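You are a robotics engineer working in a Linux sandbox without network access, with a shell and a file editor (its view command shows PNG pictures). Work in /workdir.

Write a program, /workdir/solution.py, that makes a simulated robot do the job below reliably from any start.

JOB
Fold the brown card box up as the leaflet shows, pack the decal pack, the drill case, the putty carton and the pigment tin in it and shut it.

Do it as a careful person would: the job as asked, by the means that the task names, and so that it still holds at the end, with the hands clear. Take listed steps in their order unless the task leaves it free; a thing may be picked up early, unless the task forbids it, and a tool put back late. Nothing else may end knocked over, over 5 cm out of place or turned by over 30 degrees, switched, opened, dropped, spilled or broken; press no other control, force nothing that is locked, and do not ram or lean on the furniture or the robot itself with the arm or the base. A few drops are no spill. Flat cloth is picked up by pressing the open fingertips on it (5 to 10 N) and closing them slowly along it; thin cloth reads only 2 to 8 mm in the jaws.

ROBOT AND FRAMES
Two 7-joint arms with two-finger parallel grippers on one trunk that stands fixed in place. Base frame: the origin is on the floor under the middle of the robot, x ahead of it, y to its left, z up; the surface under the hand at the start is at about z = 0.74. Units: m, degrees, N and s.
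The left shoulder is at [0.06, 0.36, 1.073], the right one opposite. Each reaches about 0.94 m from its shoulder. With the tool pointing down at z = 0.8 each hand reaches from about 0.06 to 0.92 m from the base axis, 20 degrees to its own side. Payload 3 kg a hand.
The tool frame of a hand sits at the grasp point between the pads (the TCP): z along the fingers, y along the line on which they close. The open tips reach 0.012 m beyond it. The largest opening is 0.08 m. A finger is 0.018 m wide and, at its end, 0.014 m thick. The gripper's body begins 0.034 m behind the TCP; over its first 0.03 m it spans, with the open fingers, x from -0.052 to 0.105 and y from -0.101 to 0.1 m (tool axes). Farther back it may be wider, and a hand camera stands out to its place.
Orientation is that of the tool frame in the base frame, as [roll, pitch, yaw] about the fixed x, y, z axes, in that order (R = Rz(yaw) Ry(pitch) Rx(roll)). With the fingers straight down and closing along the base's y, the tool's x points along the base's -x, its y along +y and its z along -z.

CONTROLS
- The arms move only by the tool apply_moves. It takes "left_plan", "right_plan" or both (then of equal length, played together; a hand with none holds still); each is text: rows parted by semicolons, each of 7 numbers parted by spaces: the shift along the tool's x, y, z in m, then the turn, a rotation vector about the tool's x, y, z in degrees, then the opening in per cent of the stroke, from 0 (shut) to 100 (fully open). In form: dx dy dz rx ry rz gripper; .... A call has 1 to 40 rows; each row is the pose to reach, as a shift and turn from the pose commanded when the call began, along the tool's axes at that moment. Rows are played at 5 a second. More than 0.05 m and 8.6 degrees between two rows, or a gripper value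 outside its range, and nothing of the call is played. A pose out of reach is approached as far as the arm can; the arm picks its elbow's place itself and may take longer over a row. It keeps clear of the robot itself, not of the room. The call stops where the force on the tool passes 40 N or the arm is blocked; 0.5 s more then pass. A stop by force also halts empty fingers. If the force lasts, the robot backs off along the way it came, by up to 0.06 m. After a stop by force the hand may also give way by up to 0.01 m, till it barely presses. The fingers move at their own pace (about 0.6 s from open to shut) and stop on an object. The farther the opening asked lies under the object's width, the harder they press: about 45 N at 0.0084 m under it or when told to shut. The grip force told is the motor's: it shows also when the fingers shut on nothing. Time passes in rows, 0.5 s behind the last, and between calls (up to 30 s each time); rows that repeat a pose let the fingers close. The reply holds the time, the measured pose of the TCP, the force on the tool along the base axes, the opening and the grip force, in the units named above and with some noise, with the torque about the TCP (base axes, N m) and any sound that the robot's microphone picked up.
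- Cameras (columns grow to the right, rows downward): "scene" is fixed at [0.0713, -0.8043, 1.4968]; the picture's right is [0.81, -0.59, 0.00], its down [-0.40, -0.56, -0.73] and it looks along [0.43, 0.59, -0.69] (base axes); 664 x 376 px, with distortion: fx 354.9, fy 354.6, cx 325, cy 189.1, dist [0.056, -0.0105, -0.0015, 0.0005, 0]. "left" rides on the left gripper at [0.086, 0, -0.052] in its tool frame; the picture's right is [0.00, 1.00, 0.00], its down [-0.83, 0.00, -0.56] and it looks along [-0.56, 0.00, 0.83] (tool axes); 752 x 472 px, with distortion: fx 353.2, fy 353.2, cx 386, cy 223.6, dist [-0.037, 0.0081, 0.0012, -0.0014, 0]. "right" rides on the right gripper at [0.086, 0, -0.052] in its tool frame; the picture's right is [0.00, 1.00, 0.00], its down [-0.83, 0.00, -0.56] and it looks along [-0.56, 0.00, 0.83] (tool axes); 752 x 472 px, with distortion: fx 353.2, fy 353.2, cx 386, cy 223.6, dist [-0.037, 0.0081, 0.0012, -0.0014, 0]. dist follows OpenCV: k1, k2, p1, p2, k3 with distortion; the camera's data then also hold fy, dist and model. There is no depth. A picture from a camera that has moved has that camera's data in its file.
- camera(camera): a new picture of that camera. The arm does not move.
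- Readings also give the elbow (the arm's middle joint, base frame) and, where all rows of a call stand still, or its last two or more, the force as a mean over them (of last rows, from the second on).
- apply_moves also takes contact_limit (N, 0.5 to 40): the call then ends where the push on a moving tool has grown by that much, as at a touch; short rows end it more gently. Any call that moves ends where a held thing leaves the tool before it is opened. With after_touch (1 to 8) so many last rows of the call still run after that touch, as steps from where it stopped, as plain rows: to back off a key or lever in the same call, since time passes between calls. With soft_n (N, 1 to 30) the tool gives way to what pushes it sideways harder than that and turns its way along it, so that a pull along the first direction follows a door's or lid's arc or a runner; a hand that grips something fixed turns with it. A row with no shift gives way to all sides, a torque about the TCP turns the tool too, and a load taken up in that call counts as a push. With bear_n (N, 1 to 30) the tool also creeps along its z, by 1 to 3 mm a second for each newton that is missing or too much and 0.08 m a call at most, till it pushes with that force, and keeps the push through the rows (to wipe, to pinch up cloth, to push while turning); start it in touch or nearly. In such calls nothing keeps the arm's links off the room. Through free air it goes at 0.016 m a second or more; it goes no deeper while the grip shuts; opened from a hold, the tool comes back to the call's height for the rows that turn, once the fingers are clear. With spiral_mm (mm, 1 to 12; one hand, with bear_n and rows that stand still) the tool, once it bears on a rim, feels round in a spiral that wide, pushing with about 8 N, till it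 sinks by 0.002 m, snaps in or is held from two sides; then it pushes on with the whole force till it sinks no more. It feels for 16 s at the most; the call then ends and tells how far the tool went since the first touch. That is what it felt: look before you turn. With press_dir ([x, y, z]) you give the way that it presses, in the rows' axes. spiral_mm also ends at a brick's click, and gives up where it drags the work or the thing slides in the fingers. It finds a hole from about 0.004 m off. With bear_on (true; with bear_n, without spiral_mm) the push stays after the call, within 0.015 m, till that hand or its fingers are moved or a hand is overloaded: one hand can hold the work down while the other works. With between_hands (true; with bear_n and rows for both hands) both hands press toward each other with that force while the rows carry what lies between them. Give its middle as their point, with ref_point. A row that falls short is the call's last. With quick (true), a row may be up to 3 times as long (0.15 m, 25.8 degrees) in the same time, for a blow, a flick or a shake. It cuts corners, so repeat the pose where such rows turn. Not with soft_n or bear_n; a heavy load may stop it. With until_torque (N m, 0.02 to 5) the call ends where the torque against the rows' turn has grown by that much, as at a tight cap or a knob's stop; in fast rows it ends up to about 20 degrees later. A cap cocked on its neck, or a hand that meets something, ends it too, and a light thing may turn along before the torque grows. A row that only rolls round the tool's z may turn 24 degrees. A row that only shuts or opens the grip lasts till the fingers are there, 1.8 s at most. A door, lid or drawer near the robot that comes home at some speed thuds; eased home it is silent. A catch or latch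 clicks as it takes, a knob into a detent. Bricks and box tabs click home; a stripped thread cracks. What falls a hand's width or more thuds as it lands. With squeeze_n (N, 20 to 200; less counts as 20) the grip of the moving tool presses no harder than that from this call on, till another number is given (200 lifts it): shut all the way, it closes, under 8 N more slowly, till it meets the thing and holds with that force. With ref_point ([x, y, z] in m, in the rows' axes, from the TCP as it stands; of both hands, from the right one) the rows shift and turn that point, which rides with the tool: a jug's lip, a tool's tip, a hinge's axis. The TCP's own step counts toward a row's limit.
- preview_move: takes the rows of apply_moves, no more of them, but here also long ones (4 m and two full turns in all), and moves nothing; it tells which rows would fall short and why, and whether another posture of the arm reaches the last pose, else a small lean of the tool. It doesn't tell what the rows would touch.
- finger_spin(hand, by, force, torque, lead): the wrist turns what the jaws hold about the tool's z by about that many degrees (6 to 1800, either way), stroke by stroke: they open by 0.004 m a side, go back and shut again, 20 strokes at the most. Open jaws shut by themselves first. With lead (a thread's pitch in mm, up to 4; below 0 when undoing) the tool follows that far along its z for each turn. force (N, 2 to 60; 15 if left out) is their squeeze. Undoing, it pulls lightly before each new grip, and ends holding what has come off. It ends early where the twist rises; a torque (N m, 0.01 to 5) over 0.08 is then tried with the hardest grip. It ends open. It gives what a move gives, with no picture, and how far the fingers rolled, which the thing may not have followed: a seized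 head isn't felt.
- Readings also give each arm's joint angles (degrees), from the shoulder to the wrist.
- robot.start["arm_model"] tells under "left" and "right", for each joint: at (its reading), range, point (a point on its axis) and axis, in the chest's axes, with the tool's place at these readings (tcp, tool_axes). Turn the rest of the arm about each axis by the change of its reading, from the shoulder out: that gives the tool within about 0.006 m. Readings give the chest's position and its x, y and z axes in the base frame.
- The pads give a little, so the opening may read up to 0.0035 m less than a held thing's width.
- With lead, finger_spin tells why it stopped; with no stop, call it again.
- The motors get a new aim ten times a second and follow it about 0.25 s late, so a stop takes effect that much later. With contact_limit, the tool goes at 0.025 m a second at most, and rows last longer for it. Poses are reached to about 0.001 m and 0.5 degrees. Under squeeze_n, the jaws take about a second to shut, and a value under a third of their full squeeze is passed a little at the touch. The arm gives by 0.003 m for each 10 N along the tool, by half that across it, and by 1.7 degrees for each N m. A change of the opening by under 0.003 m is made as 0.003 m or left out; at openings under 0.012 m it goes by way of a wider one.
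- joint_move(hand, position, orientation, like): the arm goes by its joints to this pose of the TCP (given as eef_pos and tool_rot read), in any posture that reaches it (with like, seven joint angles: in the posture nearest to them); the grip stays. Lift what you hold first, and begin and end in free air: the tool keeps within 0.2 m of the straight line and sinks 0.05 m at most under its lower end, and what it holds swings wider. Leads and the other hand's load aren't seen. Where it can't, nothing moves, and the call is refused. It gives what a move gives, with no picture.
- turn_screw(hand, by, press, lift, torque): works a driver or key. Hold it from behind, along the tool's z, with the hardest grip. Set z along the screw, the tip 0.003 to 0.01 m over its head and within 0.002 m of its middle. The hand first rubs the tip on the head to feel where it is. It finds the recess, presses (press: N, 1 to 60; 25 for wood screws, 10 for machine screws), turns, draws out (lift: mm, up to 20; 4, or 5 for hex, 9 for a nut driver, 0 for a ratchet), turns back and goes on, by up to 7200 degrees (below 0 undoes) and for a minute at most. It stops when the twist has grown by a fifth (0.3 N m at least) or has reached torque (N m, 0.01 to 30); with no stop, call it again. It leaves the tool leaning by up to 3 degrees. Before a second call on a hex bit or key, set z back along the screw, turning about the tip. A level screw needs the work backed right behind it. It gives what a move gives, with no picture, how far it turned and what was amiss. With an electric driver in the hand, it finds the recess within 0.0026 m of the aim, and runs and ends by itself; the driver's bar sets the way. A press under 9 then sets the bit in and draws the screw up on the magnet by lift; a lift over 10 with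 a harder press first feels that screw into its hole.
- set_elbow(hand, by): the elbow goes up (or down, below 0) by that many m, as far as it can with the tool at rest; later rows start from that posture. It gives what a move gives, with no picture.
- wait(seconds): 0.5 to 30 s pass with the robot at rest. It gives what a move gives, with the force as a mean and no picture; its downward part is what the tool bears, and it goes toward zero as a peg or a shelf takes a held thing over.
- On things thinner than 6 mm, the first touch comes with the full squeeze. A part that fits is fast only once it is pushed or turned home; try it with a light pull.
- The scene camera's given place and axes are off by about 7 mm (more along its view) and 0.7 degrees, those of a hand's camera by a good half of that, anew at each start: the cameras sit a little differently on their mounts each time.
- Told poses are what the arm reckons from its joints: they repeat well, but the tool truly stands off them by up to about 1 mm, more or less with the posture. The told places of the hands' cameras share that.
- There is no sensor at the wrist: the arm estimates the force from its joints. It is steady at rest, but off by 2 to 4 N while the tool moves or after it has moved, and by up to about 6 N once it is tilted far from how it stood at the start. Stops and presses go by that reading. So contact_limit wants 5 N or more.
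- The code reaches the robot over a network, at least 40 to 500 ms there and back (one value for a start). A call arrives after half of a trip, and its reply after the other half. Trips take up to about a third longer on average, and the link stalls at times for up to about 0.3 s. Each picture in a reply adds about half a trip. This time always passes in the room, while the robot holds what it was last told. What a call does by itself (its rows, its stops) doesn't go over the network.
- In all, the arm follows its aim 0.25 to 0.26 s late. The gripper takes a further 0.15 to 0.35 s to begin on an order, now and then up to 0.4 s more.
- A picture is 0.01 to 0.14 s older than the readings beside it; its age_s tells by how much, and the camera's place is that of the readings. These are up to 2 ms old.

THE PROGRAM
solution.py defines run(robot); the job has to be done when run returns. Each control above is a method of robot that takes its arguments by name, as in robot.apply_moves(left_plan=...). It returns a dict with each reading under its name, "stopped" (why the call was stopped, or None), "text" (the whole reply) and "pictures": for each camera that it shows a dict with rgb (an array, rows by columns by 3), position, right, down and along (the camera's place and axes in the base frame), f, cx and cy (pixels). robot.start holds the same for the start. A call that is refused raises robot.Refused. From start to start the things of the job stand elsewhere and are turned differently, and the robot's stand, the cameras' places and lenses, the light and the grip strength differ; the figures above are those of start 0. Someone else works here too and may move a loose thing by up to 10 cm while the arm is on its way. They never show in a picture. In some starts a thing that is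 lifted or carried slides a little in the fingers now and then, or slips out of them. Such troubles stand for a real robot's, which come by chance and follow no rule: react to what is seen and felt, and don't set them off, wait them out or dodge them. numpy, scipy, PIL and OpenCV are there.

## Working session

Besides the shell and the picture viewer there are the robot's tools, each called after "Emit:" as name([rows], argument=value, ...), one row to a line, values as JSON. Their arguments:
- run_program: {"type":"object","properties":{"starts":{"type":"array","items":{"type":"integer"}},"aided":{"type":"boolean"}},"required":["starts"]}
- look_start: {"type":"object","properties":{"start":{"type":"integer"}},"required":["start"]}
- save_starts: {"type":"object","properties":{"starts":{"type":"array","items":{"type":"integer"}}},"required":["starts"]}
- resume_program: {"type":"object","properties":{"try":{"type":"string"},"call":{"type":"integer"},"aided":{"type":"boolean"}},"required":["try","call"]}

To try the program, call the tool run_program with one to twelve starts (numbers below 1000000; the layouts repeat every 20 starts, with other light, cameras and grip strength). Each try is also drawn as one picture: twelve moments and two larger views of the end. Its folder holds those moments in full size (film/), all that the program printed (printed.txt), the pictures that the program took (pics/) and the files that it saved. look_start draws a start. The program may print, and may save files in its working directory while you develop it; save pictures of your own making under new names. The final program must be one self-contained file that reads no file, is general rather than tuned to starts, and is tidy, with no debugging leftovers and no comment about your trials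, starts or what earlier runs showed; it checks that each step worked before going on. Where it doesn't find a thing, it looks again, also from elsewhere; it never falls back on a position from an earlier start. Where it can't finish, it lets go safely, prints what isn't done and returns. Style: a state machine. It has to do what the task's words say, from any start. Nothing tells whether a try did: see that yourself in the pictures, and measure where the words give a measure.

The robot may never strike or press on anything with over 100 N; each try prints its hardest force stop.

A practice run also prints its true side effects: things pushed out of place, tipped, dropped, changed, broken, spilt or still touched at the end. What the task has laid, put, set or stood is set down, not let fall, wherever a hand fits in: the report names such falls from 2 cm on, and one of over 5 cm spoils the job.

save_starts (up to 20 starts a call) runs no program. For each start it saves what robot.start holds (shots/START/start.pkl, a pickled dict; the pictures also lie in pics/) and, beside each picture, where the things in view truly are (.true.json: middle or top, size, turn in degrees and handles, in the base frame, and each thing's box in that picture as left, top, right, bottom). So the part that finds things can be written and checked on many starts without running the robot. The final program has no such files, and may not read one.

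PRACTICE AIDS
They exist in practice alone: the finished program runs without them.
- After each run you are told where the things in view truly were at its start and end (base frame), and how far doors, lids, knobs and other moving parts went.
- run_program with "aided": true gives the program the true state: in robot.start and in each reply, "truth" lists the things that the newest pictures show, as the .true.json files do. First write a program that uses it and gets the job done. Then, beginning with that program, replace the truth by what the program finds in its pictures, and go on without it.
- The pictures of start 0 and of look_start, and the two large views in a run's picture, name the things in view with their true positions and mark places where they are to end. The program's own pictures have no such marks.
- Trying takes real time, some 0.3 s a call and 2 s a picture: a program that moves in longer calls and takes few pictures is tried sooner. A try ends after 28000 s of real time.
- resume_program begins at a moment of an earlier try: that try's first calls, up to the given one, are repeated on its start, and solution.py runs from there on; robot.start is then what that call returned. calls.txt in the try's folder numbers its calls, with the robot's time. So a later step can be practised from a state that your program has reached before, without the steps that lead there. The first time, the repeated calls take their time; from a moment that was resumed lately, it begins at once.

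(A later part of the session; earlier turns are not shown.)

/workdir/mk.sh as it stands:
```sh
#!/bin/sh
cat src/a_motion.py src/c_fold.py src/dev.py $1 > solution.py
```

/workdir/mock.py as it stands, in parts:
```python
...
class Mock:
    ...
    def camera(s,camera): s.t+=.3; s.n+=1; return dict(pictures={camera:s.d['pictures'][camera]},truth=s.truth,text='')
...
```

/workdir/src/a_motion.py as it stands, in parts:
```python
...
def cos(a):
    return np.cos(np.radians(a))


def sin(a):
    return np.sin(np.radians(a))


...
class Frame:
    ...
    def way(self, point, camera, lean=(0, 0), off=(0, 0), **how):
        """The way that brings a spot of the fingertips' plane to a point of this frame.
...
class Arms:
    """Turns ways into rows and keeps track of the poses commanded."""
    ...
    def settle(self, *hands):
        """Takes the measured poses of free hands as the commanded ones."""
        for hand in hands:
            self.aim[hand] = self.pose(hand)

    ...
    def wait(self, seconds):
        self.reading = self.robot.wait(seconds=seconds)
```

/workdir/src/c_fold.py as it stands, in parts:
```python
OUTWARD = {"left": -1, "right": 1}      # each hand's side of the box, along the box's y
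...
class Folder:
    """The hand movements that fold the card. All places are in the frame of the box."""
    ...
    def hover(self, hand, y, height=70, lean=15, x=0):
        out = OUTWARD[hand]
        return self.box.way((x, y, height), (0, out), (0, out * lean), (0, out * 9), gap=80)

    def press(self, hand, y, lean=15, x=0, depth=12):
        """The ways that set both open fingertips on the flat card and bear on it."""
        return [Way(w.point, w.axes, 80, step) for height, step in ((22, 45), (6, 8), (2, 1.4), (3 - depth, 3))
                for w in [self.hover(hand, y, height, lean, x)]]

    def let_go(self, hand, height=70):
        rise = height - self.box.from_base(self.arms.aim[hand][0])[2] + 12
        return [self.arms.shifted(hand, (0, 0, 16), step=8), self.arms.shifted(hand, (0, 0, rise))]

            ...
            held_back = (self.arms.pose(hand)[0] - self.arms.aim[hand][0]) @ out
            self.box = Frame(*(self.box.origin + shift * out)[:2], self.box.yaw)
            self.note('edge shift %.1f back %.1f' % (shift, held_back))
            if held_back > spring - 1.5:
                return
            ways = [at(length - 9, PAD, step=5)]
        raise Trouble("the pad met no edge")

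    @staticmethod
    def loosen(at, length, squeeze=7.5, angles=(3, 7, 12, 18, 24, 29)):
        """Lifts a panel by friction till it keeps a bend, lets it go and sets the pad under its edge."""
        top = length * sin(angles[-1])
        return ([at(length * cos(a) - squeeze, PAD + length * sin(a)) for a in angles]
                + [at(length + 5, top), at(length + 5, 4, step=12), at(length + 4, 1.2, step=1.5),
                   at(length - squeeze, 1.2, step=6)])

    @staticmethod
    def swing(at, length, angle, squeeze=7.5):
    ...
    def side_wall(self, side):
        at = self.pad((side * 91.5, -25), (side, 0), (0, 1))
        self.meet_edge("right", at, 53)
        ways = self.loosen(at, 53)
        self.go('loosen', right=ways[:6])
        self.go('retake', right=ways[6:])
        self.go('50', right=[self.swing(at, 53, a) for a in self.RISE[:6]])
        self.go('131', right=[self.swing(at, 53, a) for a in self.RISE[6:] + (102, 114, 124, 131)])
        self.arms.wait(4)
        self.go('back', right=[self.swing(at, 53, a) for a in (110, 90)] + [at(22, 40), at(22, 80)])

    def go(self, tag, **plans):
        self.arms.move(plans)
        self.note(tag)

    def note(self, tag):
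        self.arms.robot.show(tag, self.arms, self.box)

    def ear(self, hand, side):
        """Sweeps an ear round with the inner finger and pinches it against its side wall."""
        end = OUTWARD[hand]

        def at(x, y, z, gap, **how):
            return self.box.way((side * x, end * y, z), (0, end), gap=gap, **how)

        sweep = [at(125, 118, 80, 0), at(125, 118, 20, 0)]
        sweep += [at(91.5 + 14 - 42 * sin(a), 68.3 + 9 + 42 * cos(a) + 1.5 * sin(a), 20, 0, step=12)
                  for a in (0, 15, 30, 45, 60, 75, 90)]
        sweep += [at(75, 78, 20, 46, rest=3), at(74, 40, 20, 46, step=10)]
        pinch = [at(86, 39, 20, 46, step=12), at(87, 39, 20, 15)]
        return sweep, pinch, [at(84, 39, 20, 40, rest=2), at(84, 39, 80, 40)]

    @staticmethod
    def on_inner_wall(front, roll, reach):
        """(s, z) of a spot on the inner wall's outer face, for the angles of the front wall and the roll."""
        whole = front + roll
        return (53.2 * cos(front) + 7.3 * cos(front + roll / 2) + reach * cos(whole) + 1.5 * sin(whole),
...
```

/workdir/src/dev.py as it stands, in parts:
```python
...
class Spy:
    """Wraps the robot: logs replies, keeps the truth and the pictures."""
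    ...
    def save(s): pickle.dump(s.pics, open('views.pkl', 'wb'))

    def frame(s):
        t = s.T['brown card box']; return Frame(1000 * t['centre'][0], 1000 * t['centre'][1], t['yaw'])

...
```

Emit:
run_program(starts=[13], aided=true)

```text
start 13: the program ran to its end; ended at 47 s after 20 calls; force stops 1, the hardest at 40 N; side effects: swap box front is still touched; swap box roll is still touched; swap box left back ear is still touched; picture: runs/018_start13/film.png
truly, at the start (base frame, m): brown card box middle [0.528, -0.108, 0.741], turned -176.0 degrees; decal pack middle [0.511, 0.215, 0.756], turned -90.0 degrees; brown card box inside top [0.528, -0.11, 0.743], turned -176.0 degrees; drill case middle [0.451, 0.171, 0.756], turned -81.0 degrees; putty carton middle [0.58, 0.21, 0.757], turned -83.0 degrees; pigment tin middle [0.391, 0.232, 0.757], turned -86.0 degrees; supplies board middle [0.488, 0.204, 0.744], turned -86.0 degrees; brown card box left side middle [0.646, -0.099, 0.741], turned to -0.0 degrees (shut 90.0, open 0.0); box leaflet middle [0.838, -0.03, 0.873], turned -86.0 degrees; brown card box left back ear middle [0.653, -0.196, 0.741], turned to 0.0 degrees (shut 90.0, open 0.0); brown card box back wall middle [0.536, -0.206, 0.741], turned to -0.0 degrees (shut 90.0, open 0.0); brown card box left front ear middle [0.638, -0.001, 0.741], turned to -0.0 degrees (shut 90.0, open 0.0); brown card box left lid wing middle [0.65, -0.293, 0.741], turned to 0.0 degrees (shut 90.0, open 0.0); brown card box inner wall middle [0.516, 0.049, 0.741], turned to -0.0 degrees (shut 90.0, open 0.0); brown card box front wall middle [0.52, -0.01, 0.741], turned to -0.0 degrees (shut 90.0, open 0.0); brown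 card box lid middle [0.543, -0.299, 0.741], turned to 0.0 degrees (shut 90.0, open 0.0)
truly, at the end (base frame, m): brown card box middle [0.507, -0.09, 0.742], turned -179.0 degrees; decal pack middle [0.511, 0.215, 0.756], turned -90.0 degrees; brown card box inside top [0.507, -0.092, 0.744], turned -179.0 degrees; drill case middle [0.451, 0.171, 0.756], turned -81.0 degrees; putty carton middle [0.58, 0.21, 0.757], turned -83.0 degrees; pigment tin middle [0.391, 0.232, 0.757], turned -86.0 degrees; brown card box wall top middle [0.505, 0.038, 0.741], turned to 0.3 degrees (shut 90.0, open 0.0); brown card box left back ear middle [0.588, -0.182, 0.771], turned to 31.2 degrees (shut 90.0, open 0.0); brown card box front wall middle [0.505, 0.008, 0.741], turned to 0.5 degrees (shut 90.0, open 0.0); brown card box inner wall middle [0.505, 0.068, 0.742], turned to 0.4 degrees (shut 90.0, open 0.0); brown card box left front ear middle [0.6, 0.009, 0.768], turned to -0.0 degrees (shut 90.0, open 0.0); brown card box left lid wing middle [0.616, -0.283, 0.742], turned to 0.4 degrees (shut 90.0, open 0.0); brown card box back wall middle [0.508, -0.188, 0.742], turned to -2.1 degrees (shut 90.0, open 0.0); brown card box left side middle [0.602, -0.088, 0.769], turned to 82.4 degrees (shut 90.0, open 0.0); brown card box right front ear middle [0.407, 0.007, 0.767], turned to 0.1 degrees (shut 90.0, open 0.0); brown card box lid middle [0.509, -0.281, 0.742], turned to 1.5 degrees (shut 90.0, open 0.0)
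truly, parts that move: brown card box left side turns from 90 (shut) to 0 (open) degrees: -0 at the start, -0 to 133.3 on the way, 82.4 at the end; brown card box left back ear turns from 90 (shut) to 0 (open) degrees: 0 at the start, 0 to 31.5 on the way, 31.2 at the end; brown card box back wall turns from 90 (shut) to 0 (open) degrees: -0 at the start, -9.4 to -0 on the way, -2.1 at the end; brown card box left front ear turns from 90 (shut) to 0 (open) degrees: -0 at the start, -0.1 to 0.2 on the way, -0 at the end; brown card box left lid wing turns from 90 (shut) to 0 (open) degrees: 0 at the start, 0 to 0.4 on the way, 0.4 at the end; brown card box inner wall turns from 90 (shut) to 0 (open) degrees: -0 at the start, -0 to 0.9 on the way, 0.4 at the end; brown card box front wall turns from 90 (shut) to 0 (open) degrees: -0 at the start, -0.6 to 1.6 on the way, 0.5 at the end; brown card box lid turns from 90 (shut) to 0 (open) degrees: 0 at the start, 0 to 7.1 on the way, 1.5 at the end
#1 3s hover l[-1 -136  93] g80 F[-1 0 0] r[120 -20 150] g80 F[-3 0 0]  | box [0 0 1] 0 
#3 6s hold l[ 1 -136  5] g80 F[10 -4 29] r[121 -20 150] g80 F[-3 0 0]  | box [0 0 2] 0 
#4 9s edge shift -6.5 back 4.5 l[ 3 -136  5] g80 F[0 -1 26] r[105 -24  2] g80 F[11 3 7]  | box [1 0 1] 1 
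#5 11s loosen l[ 1 -137  5] g80 F[-4 -1 24] r[95 -24 26] g80 F[10 6 2] S+=27 I=1 | box [-5 -1  2] 2 
#6 13s retake l[ 1 -136  5] g80 F[-4 -1 24] r[101 -26  2] g80 F[5 0 2] S+=6 I=1 | box [-5 -1  2] 2 
#7 15s 50 l[ 1 -136  5] g80 F[-4 -1 25] r[84 -26 37] g80 F[1 -1 0] S+=48 I=1 | box [-5 -1  2] 2 
#8 17s 131 l[ 1 -136  5] g80 F[-4 0 25] r[25 -26 33] g80 F[0 -1 4] S+=130 I=1 | box [-5 -1  2] 2 
#10 24s back l[ 1 -136  5] g80 F[-4 0 25] r[74 -26 82] g80 F[-3 1 1] S+=75 I=1 | box [-5 -1  2] 2 
#11 27s edge shift -5.0 back 6.0 l[ 1 -136  5] g80 F[6 -2 29] r[-105 -21  3] g80 F[-19  5 -1] S+=75 S-=1 | box [-1 -1  2] 1 
#12 30s loosen l[ 2 -136  5] g80 F[6 -2 29] r[-91 -25 27] g80 F[-4 1 1] S+=75 S-=8 T=-1 I=1 | box [ 0 -1  2] 0 
#13 32s retake l[ 2 -136  5] g80 F[6 -2 29] r[-102 -26  6] g80 F[-14  0  2] S+=75 S-=13 T=-1 I=1 | box [1 0 1] 0 
#14 34s 50 l[ 2 -136  5] g80 F[6 -2 29] r[-84 -25 38] g80 F[-6 0 1] S+=75 S-=52 I=1 | box [1 0 2] 0 
#15 36s 131 l[ 2 -136  5] g80 F[6 -3 29] r[-26 -26 33] g80 F[-5 2 4] S+=75 S-=133 T=-1 I=1 | box [1 0 1] 0 
#17 43s back l[ 2 -136  5] g80 F[5 -3 29] r[-73 -26 82] g80 F[-3 0 -1] S+=74 S-=76 T=-1 I=1 | box [1 0 2] 0 
#18 46s e45 l[ 1 -136  5] g80 F[5 -3 28] r[-79 111 22] g0 F[-10 11  6] S-=107 eb-=31 F=2 I=1 B=-9 L=7 | box [1 0 5] 0 2
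   >> 19 ['stopped in row 3 (left hand): the force on the tool passed its limit at 40 N (the readings are from after the stop); the commanded pose is now the measured one']
a move ended early: stopped in row 3 (left hand): the force on the tool passed its limit at 40 N (the readings are from after the stop); the commanded pose is now the measured one
#19 47s trouble l[ 1 -138  5] g80 F[1 1 6] r[-70 98 26] g0 F[-3 0 0] S-=84 eb-=32 B=-2 L=2 | box [ 21 -20   2] -3 1
```

```bash
cd /workdir && python3 - <<'EOF'
s=open('src/c_fold.py').read()
a=s.index("    def ear(self"); b=s.index("    @staticmethod\n    def on_inner_wall")
s=s[:a]+'''    def ear(self, hand, side):
        """Sweeps an ear round with the inner finger and pinches it against its side wall."""
        end = OUTWARD[hand]

        def at(x, y, z, gap, lean=0, off=(0, 0), **how):
            return self.box.way((side * x, end * y, z), (0, end), (side * lean, 0), (side * off[0], end * off[1]),
                                gap=gap, **how)

        corner = (-14, -9)
        sweep = [at(110, 114, 80, 0, 20, corner), at(108, 114, 14, 0, 20, corner)]
        sweep += [at(93 - 46 * sin(a), 68.3 + 46 * cos(a) + 1.5 * sin(a), z, 0, lean, corner, step=13)
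                  for a, z, lean in ((0, 14, 20), (16, 14, 20), (32, 14, 20), (48, 15, 20), (64, 17, 16), (80, 20, 8),
                                     (94, 20, 0))]
        sweep += [at(75, 76, 20, 46, rest=3), at(74, 40, 20, 46, step=10)]
        pinch = [at(86, 39, 20, 46, step=12), at(87, 39, 20, 15)]
        return sweep, pinch, [at(84, 39, 20, 40, rest=2), at(84, 39, 80, 40)]

'''+s[b:]
s=s.replace("(102, 114, 124, 131)","(102, 114, 125, 133)")
open('src/c_fold.py','w').write(s)
EOF
cat > e8.py <<'EOF'
def run(robot):
    spy=Spy(robot); arms=Arms(spy); f=Folder(arms); B=f.box=spy.frame(); go=f.go
    try:
        for hand in ('right','left'):
          for side in (-1,1):
            sweep,pinch,back=f.ear(hand,side)
            if side<0:
                go('e32',**{hand:sweep[:5]}); go('e94',**{hand:sweep[5:9]}); go('e125',**{hand:sweep[9:]}); go('pinch',**{hand:pinch})
            else: go('pinch',**{hand:sweep+pinch})
            spy.camera(camera=hand); arms.wait(3.5); go('back',**{hand:back})
          if hand=='right':
            go('over',right=[f.hover('right',160,60)]); arms.settle('right')
            go('hold',right=f.press('right',160))
            go('free',left=f.let_go('left',90)); arms.settle('left'); spy.camera(camera='left'); f.box=spy.frame()
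        go('aside',left=[f.box.way((0,-170,110),(0,-1),gap=80)]); spy.camera(camera='left'); f.note('ears')
    except Trouble as e: print(e); f.note('trouble'); spy.camera(camera='right')
    spy.save()
EOF
./mk.sh e8.py
```

```text
(no output)
```

Emit:
resume_program(try="runs/018_start13", call=17, aided=true)

```text
start 13: the program ran to its end; ended at 63 s after 9 calls; force stops 1, the hardest at 40 N; side effects: swap box front is still touched; swap box inner is still touched; swap box right back ear is still touched; picture: runs/019_start13/film.png
truly, at the start (base frame, m): brown card box middle [0.528, -0.108, 0.741], turned -176.0 degrees; decal pack middle [0.511, 0.215, 0.756], turned -90.0 degrees; brown card box inside top [0.528, -0.11, 0.743], turned -176.0 degrees; drill case middle [0.451, 0.171, 0.756], turned -81.0 degrees; putty carton middle [0.58, 0.21, 0.757], turned -83.0 degrees; pigment tin middle [0.391, 0.232, 0.757], turned -86.0 degrees; supplies board middle [0.488, 0.204, 0.744], turned -86.0 degrees; brown card box left side middle [0.646, -0.099, 0.741], turned to -0.0 degrees (shut 90.0, open 0.0); box leaflet middle [0.838, -0.03, 0.873], turned -86.0 degrees; brown card box left back ear middle [0.653, -0.196, 0.741], turned to 0.0 degrees (shut 90.0, open 0.0); brown card box back wall middle [0.536, -0.206, 0.741], turned to -0.0 degrees (shut 90.0, open 0.0); brown card box left front ear middle [0.638, -0.001, 0.741], turned to -0.0 degrees (shut 90.0, open 0.0); brown card box left lid wing middle [0.65, -0.293, 0.741], turned to 0.0 degrees (shut 90.0, open 0.0); brown card box inner wall middle [0.516, 0.049, 0.741], turned to -0.0 degrees (shut 90.0, open 0.0); brown card box front wall middle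 [0.52, -0.01, 0.741], turned to -0.0 degrees (shut 90.0, open 0.0); brown card box lid middle [0.543, -0.299, 0.741], turned to 0.0 degrees (shut 90.0, open 0.0)
truly, at the end (base frame, m): brown card box middle [0.567, -0.083, 0.741], turned -161.0 degrees; decal pack middle [0.511, 0.215, 0.756], turned -90.0 degrees; brown card box inside top [0.567, -0.084, 0.743], turned -161.0 degrees; drill case middle [0.451, 0.171, 0.756], turned -81.0 degrees; putty carton middle [0.58, 0.21, 0.757], turned -83.0 degrees; pigment tin middle [0.391, 0.232, 0.757], turned -86.0 degrees; brown card box wall top middle [0.525, 0.039, 0.741], turned to 0.1 degrees (shut 90.0, open 0.0); brown card box front wall middle [0.535, 0.01, 0.741], turned to -0.0 degrees (shut 90.0, open 0.0); brown card box inner wall middle [0.516, 0.067, 0.741], turned to -0.1 degrees (shut 90.0, open 0.0); brown card box right back ear middle [0.517, -0.202, 0.768], turned to 7.3 degrees (shut 90.0, open 0.0); brown card box right side middle [0.482, -0.111, 0.768], turned to 94.3 degrees (shut 90.0, open 0.0); brown card box right front ear middle [0.45, -0.019, 0.768], turned to -0.4 degrees (shut 90.0, open 0.0); brown card box left front ear middle [0.628, 0.041, 0.767], turned to 0.1 degrees (shut 90.0, open 0.0); brown card box right lid wing middle [0.528, -0.301, 0.742], turned to 0.0 degrees (shut 90.0, open 0.0); brown card box back wall middle [0.598, -0.176, 0.741], turned to 0.0 degrees (shut 90.0, open 0.0); brown card box left side middle [0.659, -0.051, 0.767], turned to 76.2 degrees (shut 90.0, open 0.0)
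truly, parts that move: brown card box left side turns from 90 (shut) to 0 (open) degrees: -0 at the start, -0 to 133.3 on the way, 76.2 at the end; brown card box left back ear turns from 90 (shut) to 0 (open) degrees: 0 at the start, 0 to 128.9 on the way, 74.5 at the end; brown card box back wall turns from 90 (shut) to 0 (open) degrees: -0 at the start, -1.6 to -0 on the way, 0 at the end; brown card box left front ear turns from 90 (shut) to 0 (open) degrees: -0 at the start, -0 to 0.2 on the way, 0.1 at the end; brown card box left lid wing turns from 90 (shut) to 0 (open) degrees: 0 at the start, 0 to 0 on the way, -0 at the end; brown card box inner wall turns from 90 (shut) to 0 (open) degrees: -0 at the start, -0.1 to 1 on the way, -0.1 at the end; brown card box front wall turns from 90 (shut) to 0 (open) degrees: -0 at the start, -0.6 to 1.4 on the way, -0 at the end; brown card box lid turns from 90 (shut) to 0 (open) degrees: 0 at the start, -0.5 to 0 on the way, 0 at the end
#1 45s e32 l[ 1 -136  5] g80 F[5 -2 28] r[-82 117  9] g0 F[-4 3 0] S-=89 eb-=31 T=-1 I=1 | box [0 0 2] 0 
#2 47s e94 l[ 1 -136  5] g80 F[5 -1 28] r[-62 78 20] g0 F[-3 5 1] S-=88 eb-=97 F=1 T=-1 I=1 B=-1 | box [0 0 3] 0 1
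#3 49s e125 l[ 1 -141  5] g80 F[9 -13 30] r[-81 53 24] g48 F[-12 24  7] S-=76 eb-=127 F=1 T=-1 I=1 B=-2 | box [-13 -11   3] 6 1
#4 51s pinch l[ 0 -141  5] g80 F[7 -13 30] r[-92 49 24] g16 F[-7 21 7] S-=90 eb-=129 F=1 T=-1 I=1 B=-1 | box [-18 -14   3] 8 1
#7 58s back l[-1 -139  5] g80 F[5 -9 29] r[-85 39 79] g40 F[-2 0 0] S+=74 S-=76 eb-=74 | box [-21 -13   2] 9 
   >> 8 ['stopped in row 21 (left hand): the force on the tool passed its limit at 40 N (the readings are from after the stop); the commanded pose is now the measured one']
a move ended early: stopped in row 21 (left hand): the force on the tool passed its limit at 40 N (the readings are from after the stop); the commanded pose is now the measured one
#8 63s trouble l[-2 -138  5] g80 F[0 0 2] r[74 81 20] g46 F[-4 1 1] S+=94 S-=76 eb+=7 | box [-40 -22   2] 15
```

```bash
cd /workdir && python3 - <<'EOF'
s=open('src/c_fold.py').read()
s=s.replace("""        sweep += [at(75, 76, 20, 46, rest=3), at(74, 40, 20, 46, step=10)]
        pinch = [at(86, 39, 20, 46, step=12), at(87, 39, 20, 15)]
""","""        sweep += [at(80, 82, 20, 0), at(89, 82, 20, 62, rest=3), at(89, 57, 20, 62, step=9)]
        pinch = [at(89, 57, 20, 40, rest=1), at(88, 42, 20, 40, step=8), at(88, 40, 20, 15)]
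""").replace("[at(84, 39, 20, 40, rest=2), at(84, 39, 80, 40)]","[at(88, 40, 20, 60, rest=2), at(88, 40, 80, 60)]").replace("(94, 20, 0))]","(90, 20, 0))]")
open('src/c_fold.py','w').write(s)
EOF
./mk.sh e8.py
```

```text
(no output)
```

Emit:
resume_program(try="runs/018_start13", call=17, aided=true)

```text
start 13: the program ran to its end; ended at 115 s after 28 calls; force stops 0; side effects: swap box lid is still touched; picture: runs/020_start13/film.png
truly, at the start (base frame, m): brown card box middle [0.528, -0.108, 0.741], turned -176.0 degrees; decal pack middle [0.511, 0.215, 0.756], turned -90.0 degrees; brown card box inside top [0.528, -0.11, 0.743], turned -176.0 degrees; drill case middle [0.451, 0.171, 0.756], turned -81.0 degrees; putty carton middle [0.58, 0.21, 0.757], turned -83.0 degrees; pigment tin middle [0.391, 0.232, 0.757], turned -86.0 degrees; supplies board middle [0.488, 0.204, 0.744], turned -86.0 degrees; brown card box left side middle [0.646, -0.099, 0.741], turned to -0.0 degrees (shut 90.0, open 0.0); box leaflet middle [0.838, -0.03, 0.873], turned -86.0 degrees; brown card box left back ear middle [0.653, -0.196, 0.741], turned to 0.0 degrees (shut 90.0, open 0.0); brown card box back wall middle [0.536, -0.206, 0.741], turned to -0.0 degrees (shut 90.0, open 0.0); brown card box left front ear middle [0.638, -0.001, 0.741], turned to -0.0 degrees (shut 90.0, open 0.0); brown card box left lid wing middle [0.65, -0.293, 0.741], turned to 0.0 degrees (shut 90.0, open 0.0); brown card box inner wall middle [0.516, 0.049, 0.741], turned to -0.0 degrees (shut 90.0, open 0.0); brown card box front wall middle [0.52, -0.01, 0.741], turned to -0.0 degrees (shut 90.0, open 0.0); brown card box lid middle [0.543, -0.299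, 0.741], turned to 0.0 degrees (shut 90.0, open 0.0)
truly, at the end (base frame, m): brown card box middle [0.531, -0.108, 0.742], turned -175.0 degrees; brown card box inside top [0.531, -0.11, 0.743], turned -175.0 degrees; drill case middle [0.451, 0.171, 0.756], turned -81.0 degrees; brown card box lid middle [0.546, -0.299, 0.741], turned to 0.1 degrees (shut 90.0, open 0.0); brown card box back wall middle [0.539, -0.206, 0.741], turned to -0.1 degrees (shut 90.0, open 0.0); brown card box right lid wing middle [0.44, -0.31, 0.742], turned to 0.3 degrees (shut 90.0, open 0.0); brown card box right back ear middle [0.462, -0.179, 0.777], turned to 96.1 degrees (shut 90.0, open 0.0); brown card box left lid wing middle [0.653, -0.293, 0.742], turned to 0.3 degrees (shut 90.0, open 0.0); brown card box left back ear middle [0.609, -0.168, 0.777], turned to 94.7 degrees (shut 90.0, open 0.0); brown card box inner wall middle [0.518, 0.049, 0.742], turned to 0.6 degrees (shut 90.0, open 0.0); brown card box wall top middle [0.521, 0.02, 0.742], turned to -0.7 degrees (shut 90.0, open 0.0); brown card box lid flap middle [0.553, -0.387, 0.741], turned to 0.0 degrees (shut 90.0, open 0.0); brown card box front wall middle [0.523, -0.01, 0.742], turned to 0.1 degrees (shut 90.0, open 0.0); brown card box right front ear middle [0.451, -0.049, 0.777], turned to 96.1 degrees (shut 90.0, open 0.0); brown card box left front ear middle [0.599, -0.037, 0.777], turned to 95.2 degrees (shut 90.0, open 0.0); brown card box right side middle [0.43, -0.116, 0.766], turned to 67.7 degrees (shut 90.0, open 0.0)
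truly, parts that move: brown card box left side turns from 90 (shut) to 0 (open) degrees: -0 at the start, -0 to 88.6 on the way, 69.4 at the end; brown card box left back ear turns from 90 (shut) to 0 (open) degrees: 0 at the start, 0 to 162.9 on the way, 94.7 at the end; brown card box back wall turns from 90 (shut) to 0 (open) degrees: -0 at the start, -0.4 to -0 on the way, -0.1 at the end; brown card box left front ear turns from 90 (shut) to 0 (open) degrees: -0 at the start, -0 to 163.3 on the way, 95.2 at the end; brown card box left lid wing turns from 90 (shut) to 0 (open) degrees: 0 at the start, 0 to 0.3 on the way, 0.3 at the end; brown card box inner wall turns from 90 (shut) to 0 (open) degrees: -0 at the start, -0 to 0.9 on the way, 0.6 at the end; brown card box front wall turns from 90 (shut) to 0 (open) degrees: -0 at the start, -0 to 0.2 on the way, 0.1 at the end; brown card box lid turns from 90 (shut) to 0 (open) degrees: 0 at the start, 0 to 0.1 on the way, 0.1 at the end
#1 45s e32 l[ 1 -136  5] g80 F[5 -3 29] r[-82 117  9] g0 F[-4 3 -1] S+=74 S-=89 eb-=32 T=-1 I=1 | box [0 0 2] 0 
#2 47s e94 l[ 1 -136  5] g80 F[5 -1 28] r[-62 79 19] g0 F[-3 2 1] S+=74 S-=86 eb-=90 T=-1 I=1 | box [0 0 2] 0 
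#3 49s e125 l[ 0 -136  5] g80 F[5 -2 28] r[-90 57 20] g62 F[-2 0 0] S+=74 S-=74 eb-=119 T=-1 I=1 | box [0 0 2] 0 
#4 52s pinch l[ 0 -136  5] g80 F[5 -2 28] r[-89 40 20] g15 F[-3 0 2] S+=74 S-=86 eb-=163 T=-1 I=1 | box [-1  0  1] 0 
#7 59s back l[ 0 -136  5] g80 F[4 -1 27] r[-88 40 79] g60 F[-3 0 0] S+=74 S-=70 eb-=96 T=-1 I=1 | box [-1  0  2] 1 
#8 68s pinch l[ 0 -136  5] g80 F[4 -1 28] r[87 40 20] g15 F[-1 0 0] S+=85 S-=70 eb+=165 eb-=95 T=-1 I=1 | box [-1  0  2] 1 
#11 75s back l[ 0 -135  5] g80 F[4 -1 28] r[87 40 80] g60 F[-2 1 -1] S+=68 S-=70 eb+=96 eb-=95 T=-1 I=1 | box [-1  0  2] 1 
#12 77s over l[ 0 -135  5] g80 F[4 -1 28] r[0 152 62] g80 F[-2 0 0] eb+=96 eb-=95 T=-1 I=1 | box [-1  0  2] 1 
#13 80s hold l[ 0 -135  5] g80 F[2 0 27] r[0 151  5] g80 F[6 -1 32] eb+=96 eb-=95 T=-1 I=1 | box [-1  0  2] 1 
#14 82s free l[ 2 -136  78] g80 F[-1 3 0] r[0 151  5] g80 F[7 -1 32] eb+=96 eb-=95 T=-1 I=1 | box [-1  0  2] 1 
#16 85s e32 l[-82 -117  9] g0 F[-3 3 0] r[3 151  5] g80 F[7 -1 32] S-=88 eb+=96 eb-=95 ef-=32 T=-1 I=1 | box [0 0 2] 0 
#17 87s e94 l[-62 -80 20] g0 F[-1 1 3] r[3 151  5] g80 F[6 -1 32] S-=87 eb+=96 eb-=95 ef-=90 T=-1 I=1 | box [0 0 2] 0 
#18 89s e125 l[-89 -57 20] g62 F[0 0 1] r[3 151  5] g80 F[6 -1 32] S-=74 eb+=96 eb-=95 ef-=119 T=-1 I=1 | box [0 0 2] 0 
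#19 92s pinch l[-89 -40 20] g15 F[-1 1 1] r[3 151  5] g80 F[6 -1 32] S-=86 eb+=96 eb-=95 ef-=163 T=-1 I=1 | box [0 0 1] 0 
#22 98s back l[-88 -41 79] g60 F[-1 2 0] r[3 151  5] g80 F[6 -1 32] S-=69 eb+=96 eb-=95 ef-=97 T=-1 | box [0 0 2] 0 
#23 106s pinch l[88 -40 21] g15 F[1 0 2] r[3 151  5] g80 F[6 -1 32] S+=84 eb+=96 eb-=95 ef+=164 T=-1 | box [-1  0  2] 0 
#26 114s back l[88 -40 79] g60 F[-2 1 0] r[3 151  5] g80 F[6 -1 31] S+=68 eb+=96 eb-=95 ef+=98 T=-1 | box [-1  0  2] 0 
#27 115s aside l[ 0 -170 110] g80 F[0 2 1] r[3 151  5] g80 F[6 0 33] eb+=96 eb-=95 ef+=96 ef-=95 T=-1 | box [-1  0  2] 0 
#28 115s ears l[ 0 -170 110] g80 F[0 2 1] r[3 151  5] g80 F[6 0 33] eb+=96 eb-=95 ef+=96 ef-=95 T=-1 | box [-1  0  2] 0
```

```bash
cd /workdir && ls && cat src/a_motion.py
```

```text
e1.py
e2.py
e3.py
e4.py
e5.py
e6.py
e7.py
e8.py
kin.py
layouts.pkl
lib.py
map.py
mk.sh
mock.py
pair.py
pics
runs
sheet.py
shots
solution.py
src
start0
v
vis.py
import cv2
import numpy as np
from scipy.spatial.transform import Rotation

HANDS = ("left", "right")
TABLE = 740.0                   # all lengths are in mm, all angles in degrees


class Trouble(Exception):
    """A step did not work."""


def unit(v):
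    v = np.asarray(v, float)
    return v / np.linalg.norm(v)


def cos(a):
    return np.cos(np.radians(a))


def sin(a):
    return np.sin(np.radians(a))


def turn(vector):
    """The rotation matrix of a rotation vector."""
    return Rotation.from_rotvec(np.asarray(vector, float), degrees=True).as_matrix()


def turn_of(matrix):
    return Rotation.from_matrix(matrix).as_rotvec(degrees=True)


def wrap(angle, period=360.0):
    return (angle + period / 2) % period - period / 2


class Way:
    """A pose of the TCP to pass, with the opening, the length of the rows to it and a pause."""

    def __init__(self, point, axes, gap=None, step=45.0, rest=0):
        self.point, self.axes, self.gap, self.step, self.rest = point, axes, gap, step, rest


class Frame:
    """A place and a heading on the table top."""

    def __init__(self, x, y, yaw):
        self.x, self.y, self.yaw = x, y, yaw
        self.origin = np.array([x, y, TABLE])
        self.axes = turn((0, 0, yaw))

    def to_base(self, points):
        return self.origin + np.asarray(points, float) @ self.axes.T

    def from_base(self, points):
        return (np.asarray(points, float) - self.origin) @ self.axes

    def way(self, point, camera, lean=(0, 0), off=(0, 0), **how):
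        """The way that brings a spot of the fingertips' plane to a point of this frame.

        camera: the side that the hand's camera is on; lean: how far the hand leans toward x and y;
        off: the spot, from the middle between the tips.
        """
        x = unit((camera[0], camera[1], 0))
        z = np.array([0, 0, -1.0])
        tilt = turn((-lean[1], lean[0], 0))
        tcp = np.asarray(point, float) + tilt @ (-off[0], -off[1], 12)
        return Way(self.to_base(tcp), self.axes @ tilt @ np.stack([x, np.cross(z, x), z], 1), **how)


class Arms:
    """Turns ways into rows and keeps track of the poses commanded."""

    def __init__(self, robot):
        self.robot = robot
        self.reading = robot.start
        self.aim = {hand: self.pose(hand) for hand in HANDS}
        self.asked = {hand: min(80.0, self.gap(hand)) for hand in HANDS}
        self.heard = ""

    def pose(self, hand):
        angles = self.reading[hand + "_tool_rot"]
        return (1000 * np.array(self.reading[hand + "_eef_pos"]),
                Rotation.from_euler("xyz", angles, degrees=True).as_matrix())

    def tip(self, hand):
        point, axes = self.pose(hand)
        return point + 12 * axes[:, 2]

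    def gap(self, hand):
        return 1000 * self.reading[hand + "_finger_gap"]

    def force(self, hand):
        return np.array(self.reading[hand + "_ft_force"])

    def rows(self, hand, ways):
        point, axes = self.aim[hand]
        gap, rows = self.asked[hand], []
        for way in ways:
            gap = gap if way.gap is None else way.gap
            swing = turn_of(axes.T @ way.axes)
            n = max(1, int(np.ceil(max(np.linalg.norm(way.point - point) / way.step,
                                       np.linalg.norm(swing) / 8.3) - 1e-6)))
            rows += [(point + (way.point - point) * k / n, axes @ turn(swing * k / n), gap)
                     for k in range(1, n + 1)]
            rows += rows[-1:] * way.rest
            point, axes = way.point, way.axes
        return rows

    def plan(self, hand, rows):
        point, axes = self.aim[hand]
        return ";".join("%.5f %.5f %.5f %.3f %.3f %.3f %.1f"
                        % (*(axes.T @ (p - point) / 1000), *turn_of(axes.T @ r), gap / 0.8)
                        for p, r, gap in rows)

    def move(self, plans, **options):
        """Plays the ways of one hand or of both; raises Trouble where they are cut short."""
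        rows = {hand: self.rows(hand, ways) for hand, ways in plans.items()}
        count = max(map(len, rows.values()))
        for hand in rows:
            rows[hand] += rows[hand][-1:] * (count - len(rows[hand]))
        self.heard = ""
        for first in range(0, count, 40):
            part = {hand: rows[hand][first:first + 40] for hand in rows}
            self.reading = self.robot.apply_moves(
                **{hand + "_plan": self.plan(hand, part[hand]) for hand in part}, **options)
            self.heard += self.reading["text"]
            for hand in part:
                self.aim[hand], self.asked[hand] = part[hand][-1][:2], part[hand][-1][2]
            stop = self.reading["stopped"] or ("out of reach" in self.reading["text"] and "out of reach")
            if stop:
                self.settle(*part)
                raise Trouble("a move ended early: %s" % stop)

    def settle(self, *hands):
        """Takes the measured poses of free hands as the commanded ones."""
        for hand in hands:
            self.aim[hand] = self.pose(hand)

    def shifted(self, hand, by, **how):
        point, axes = self.aim[hand]
        return Way(point + np.asarray(by, float), axes, **how)

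    def wait(self, seconds):
        self.reading = self.robot.wait(seconds=seconds)
```

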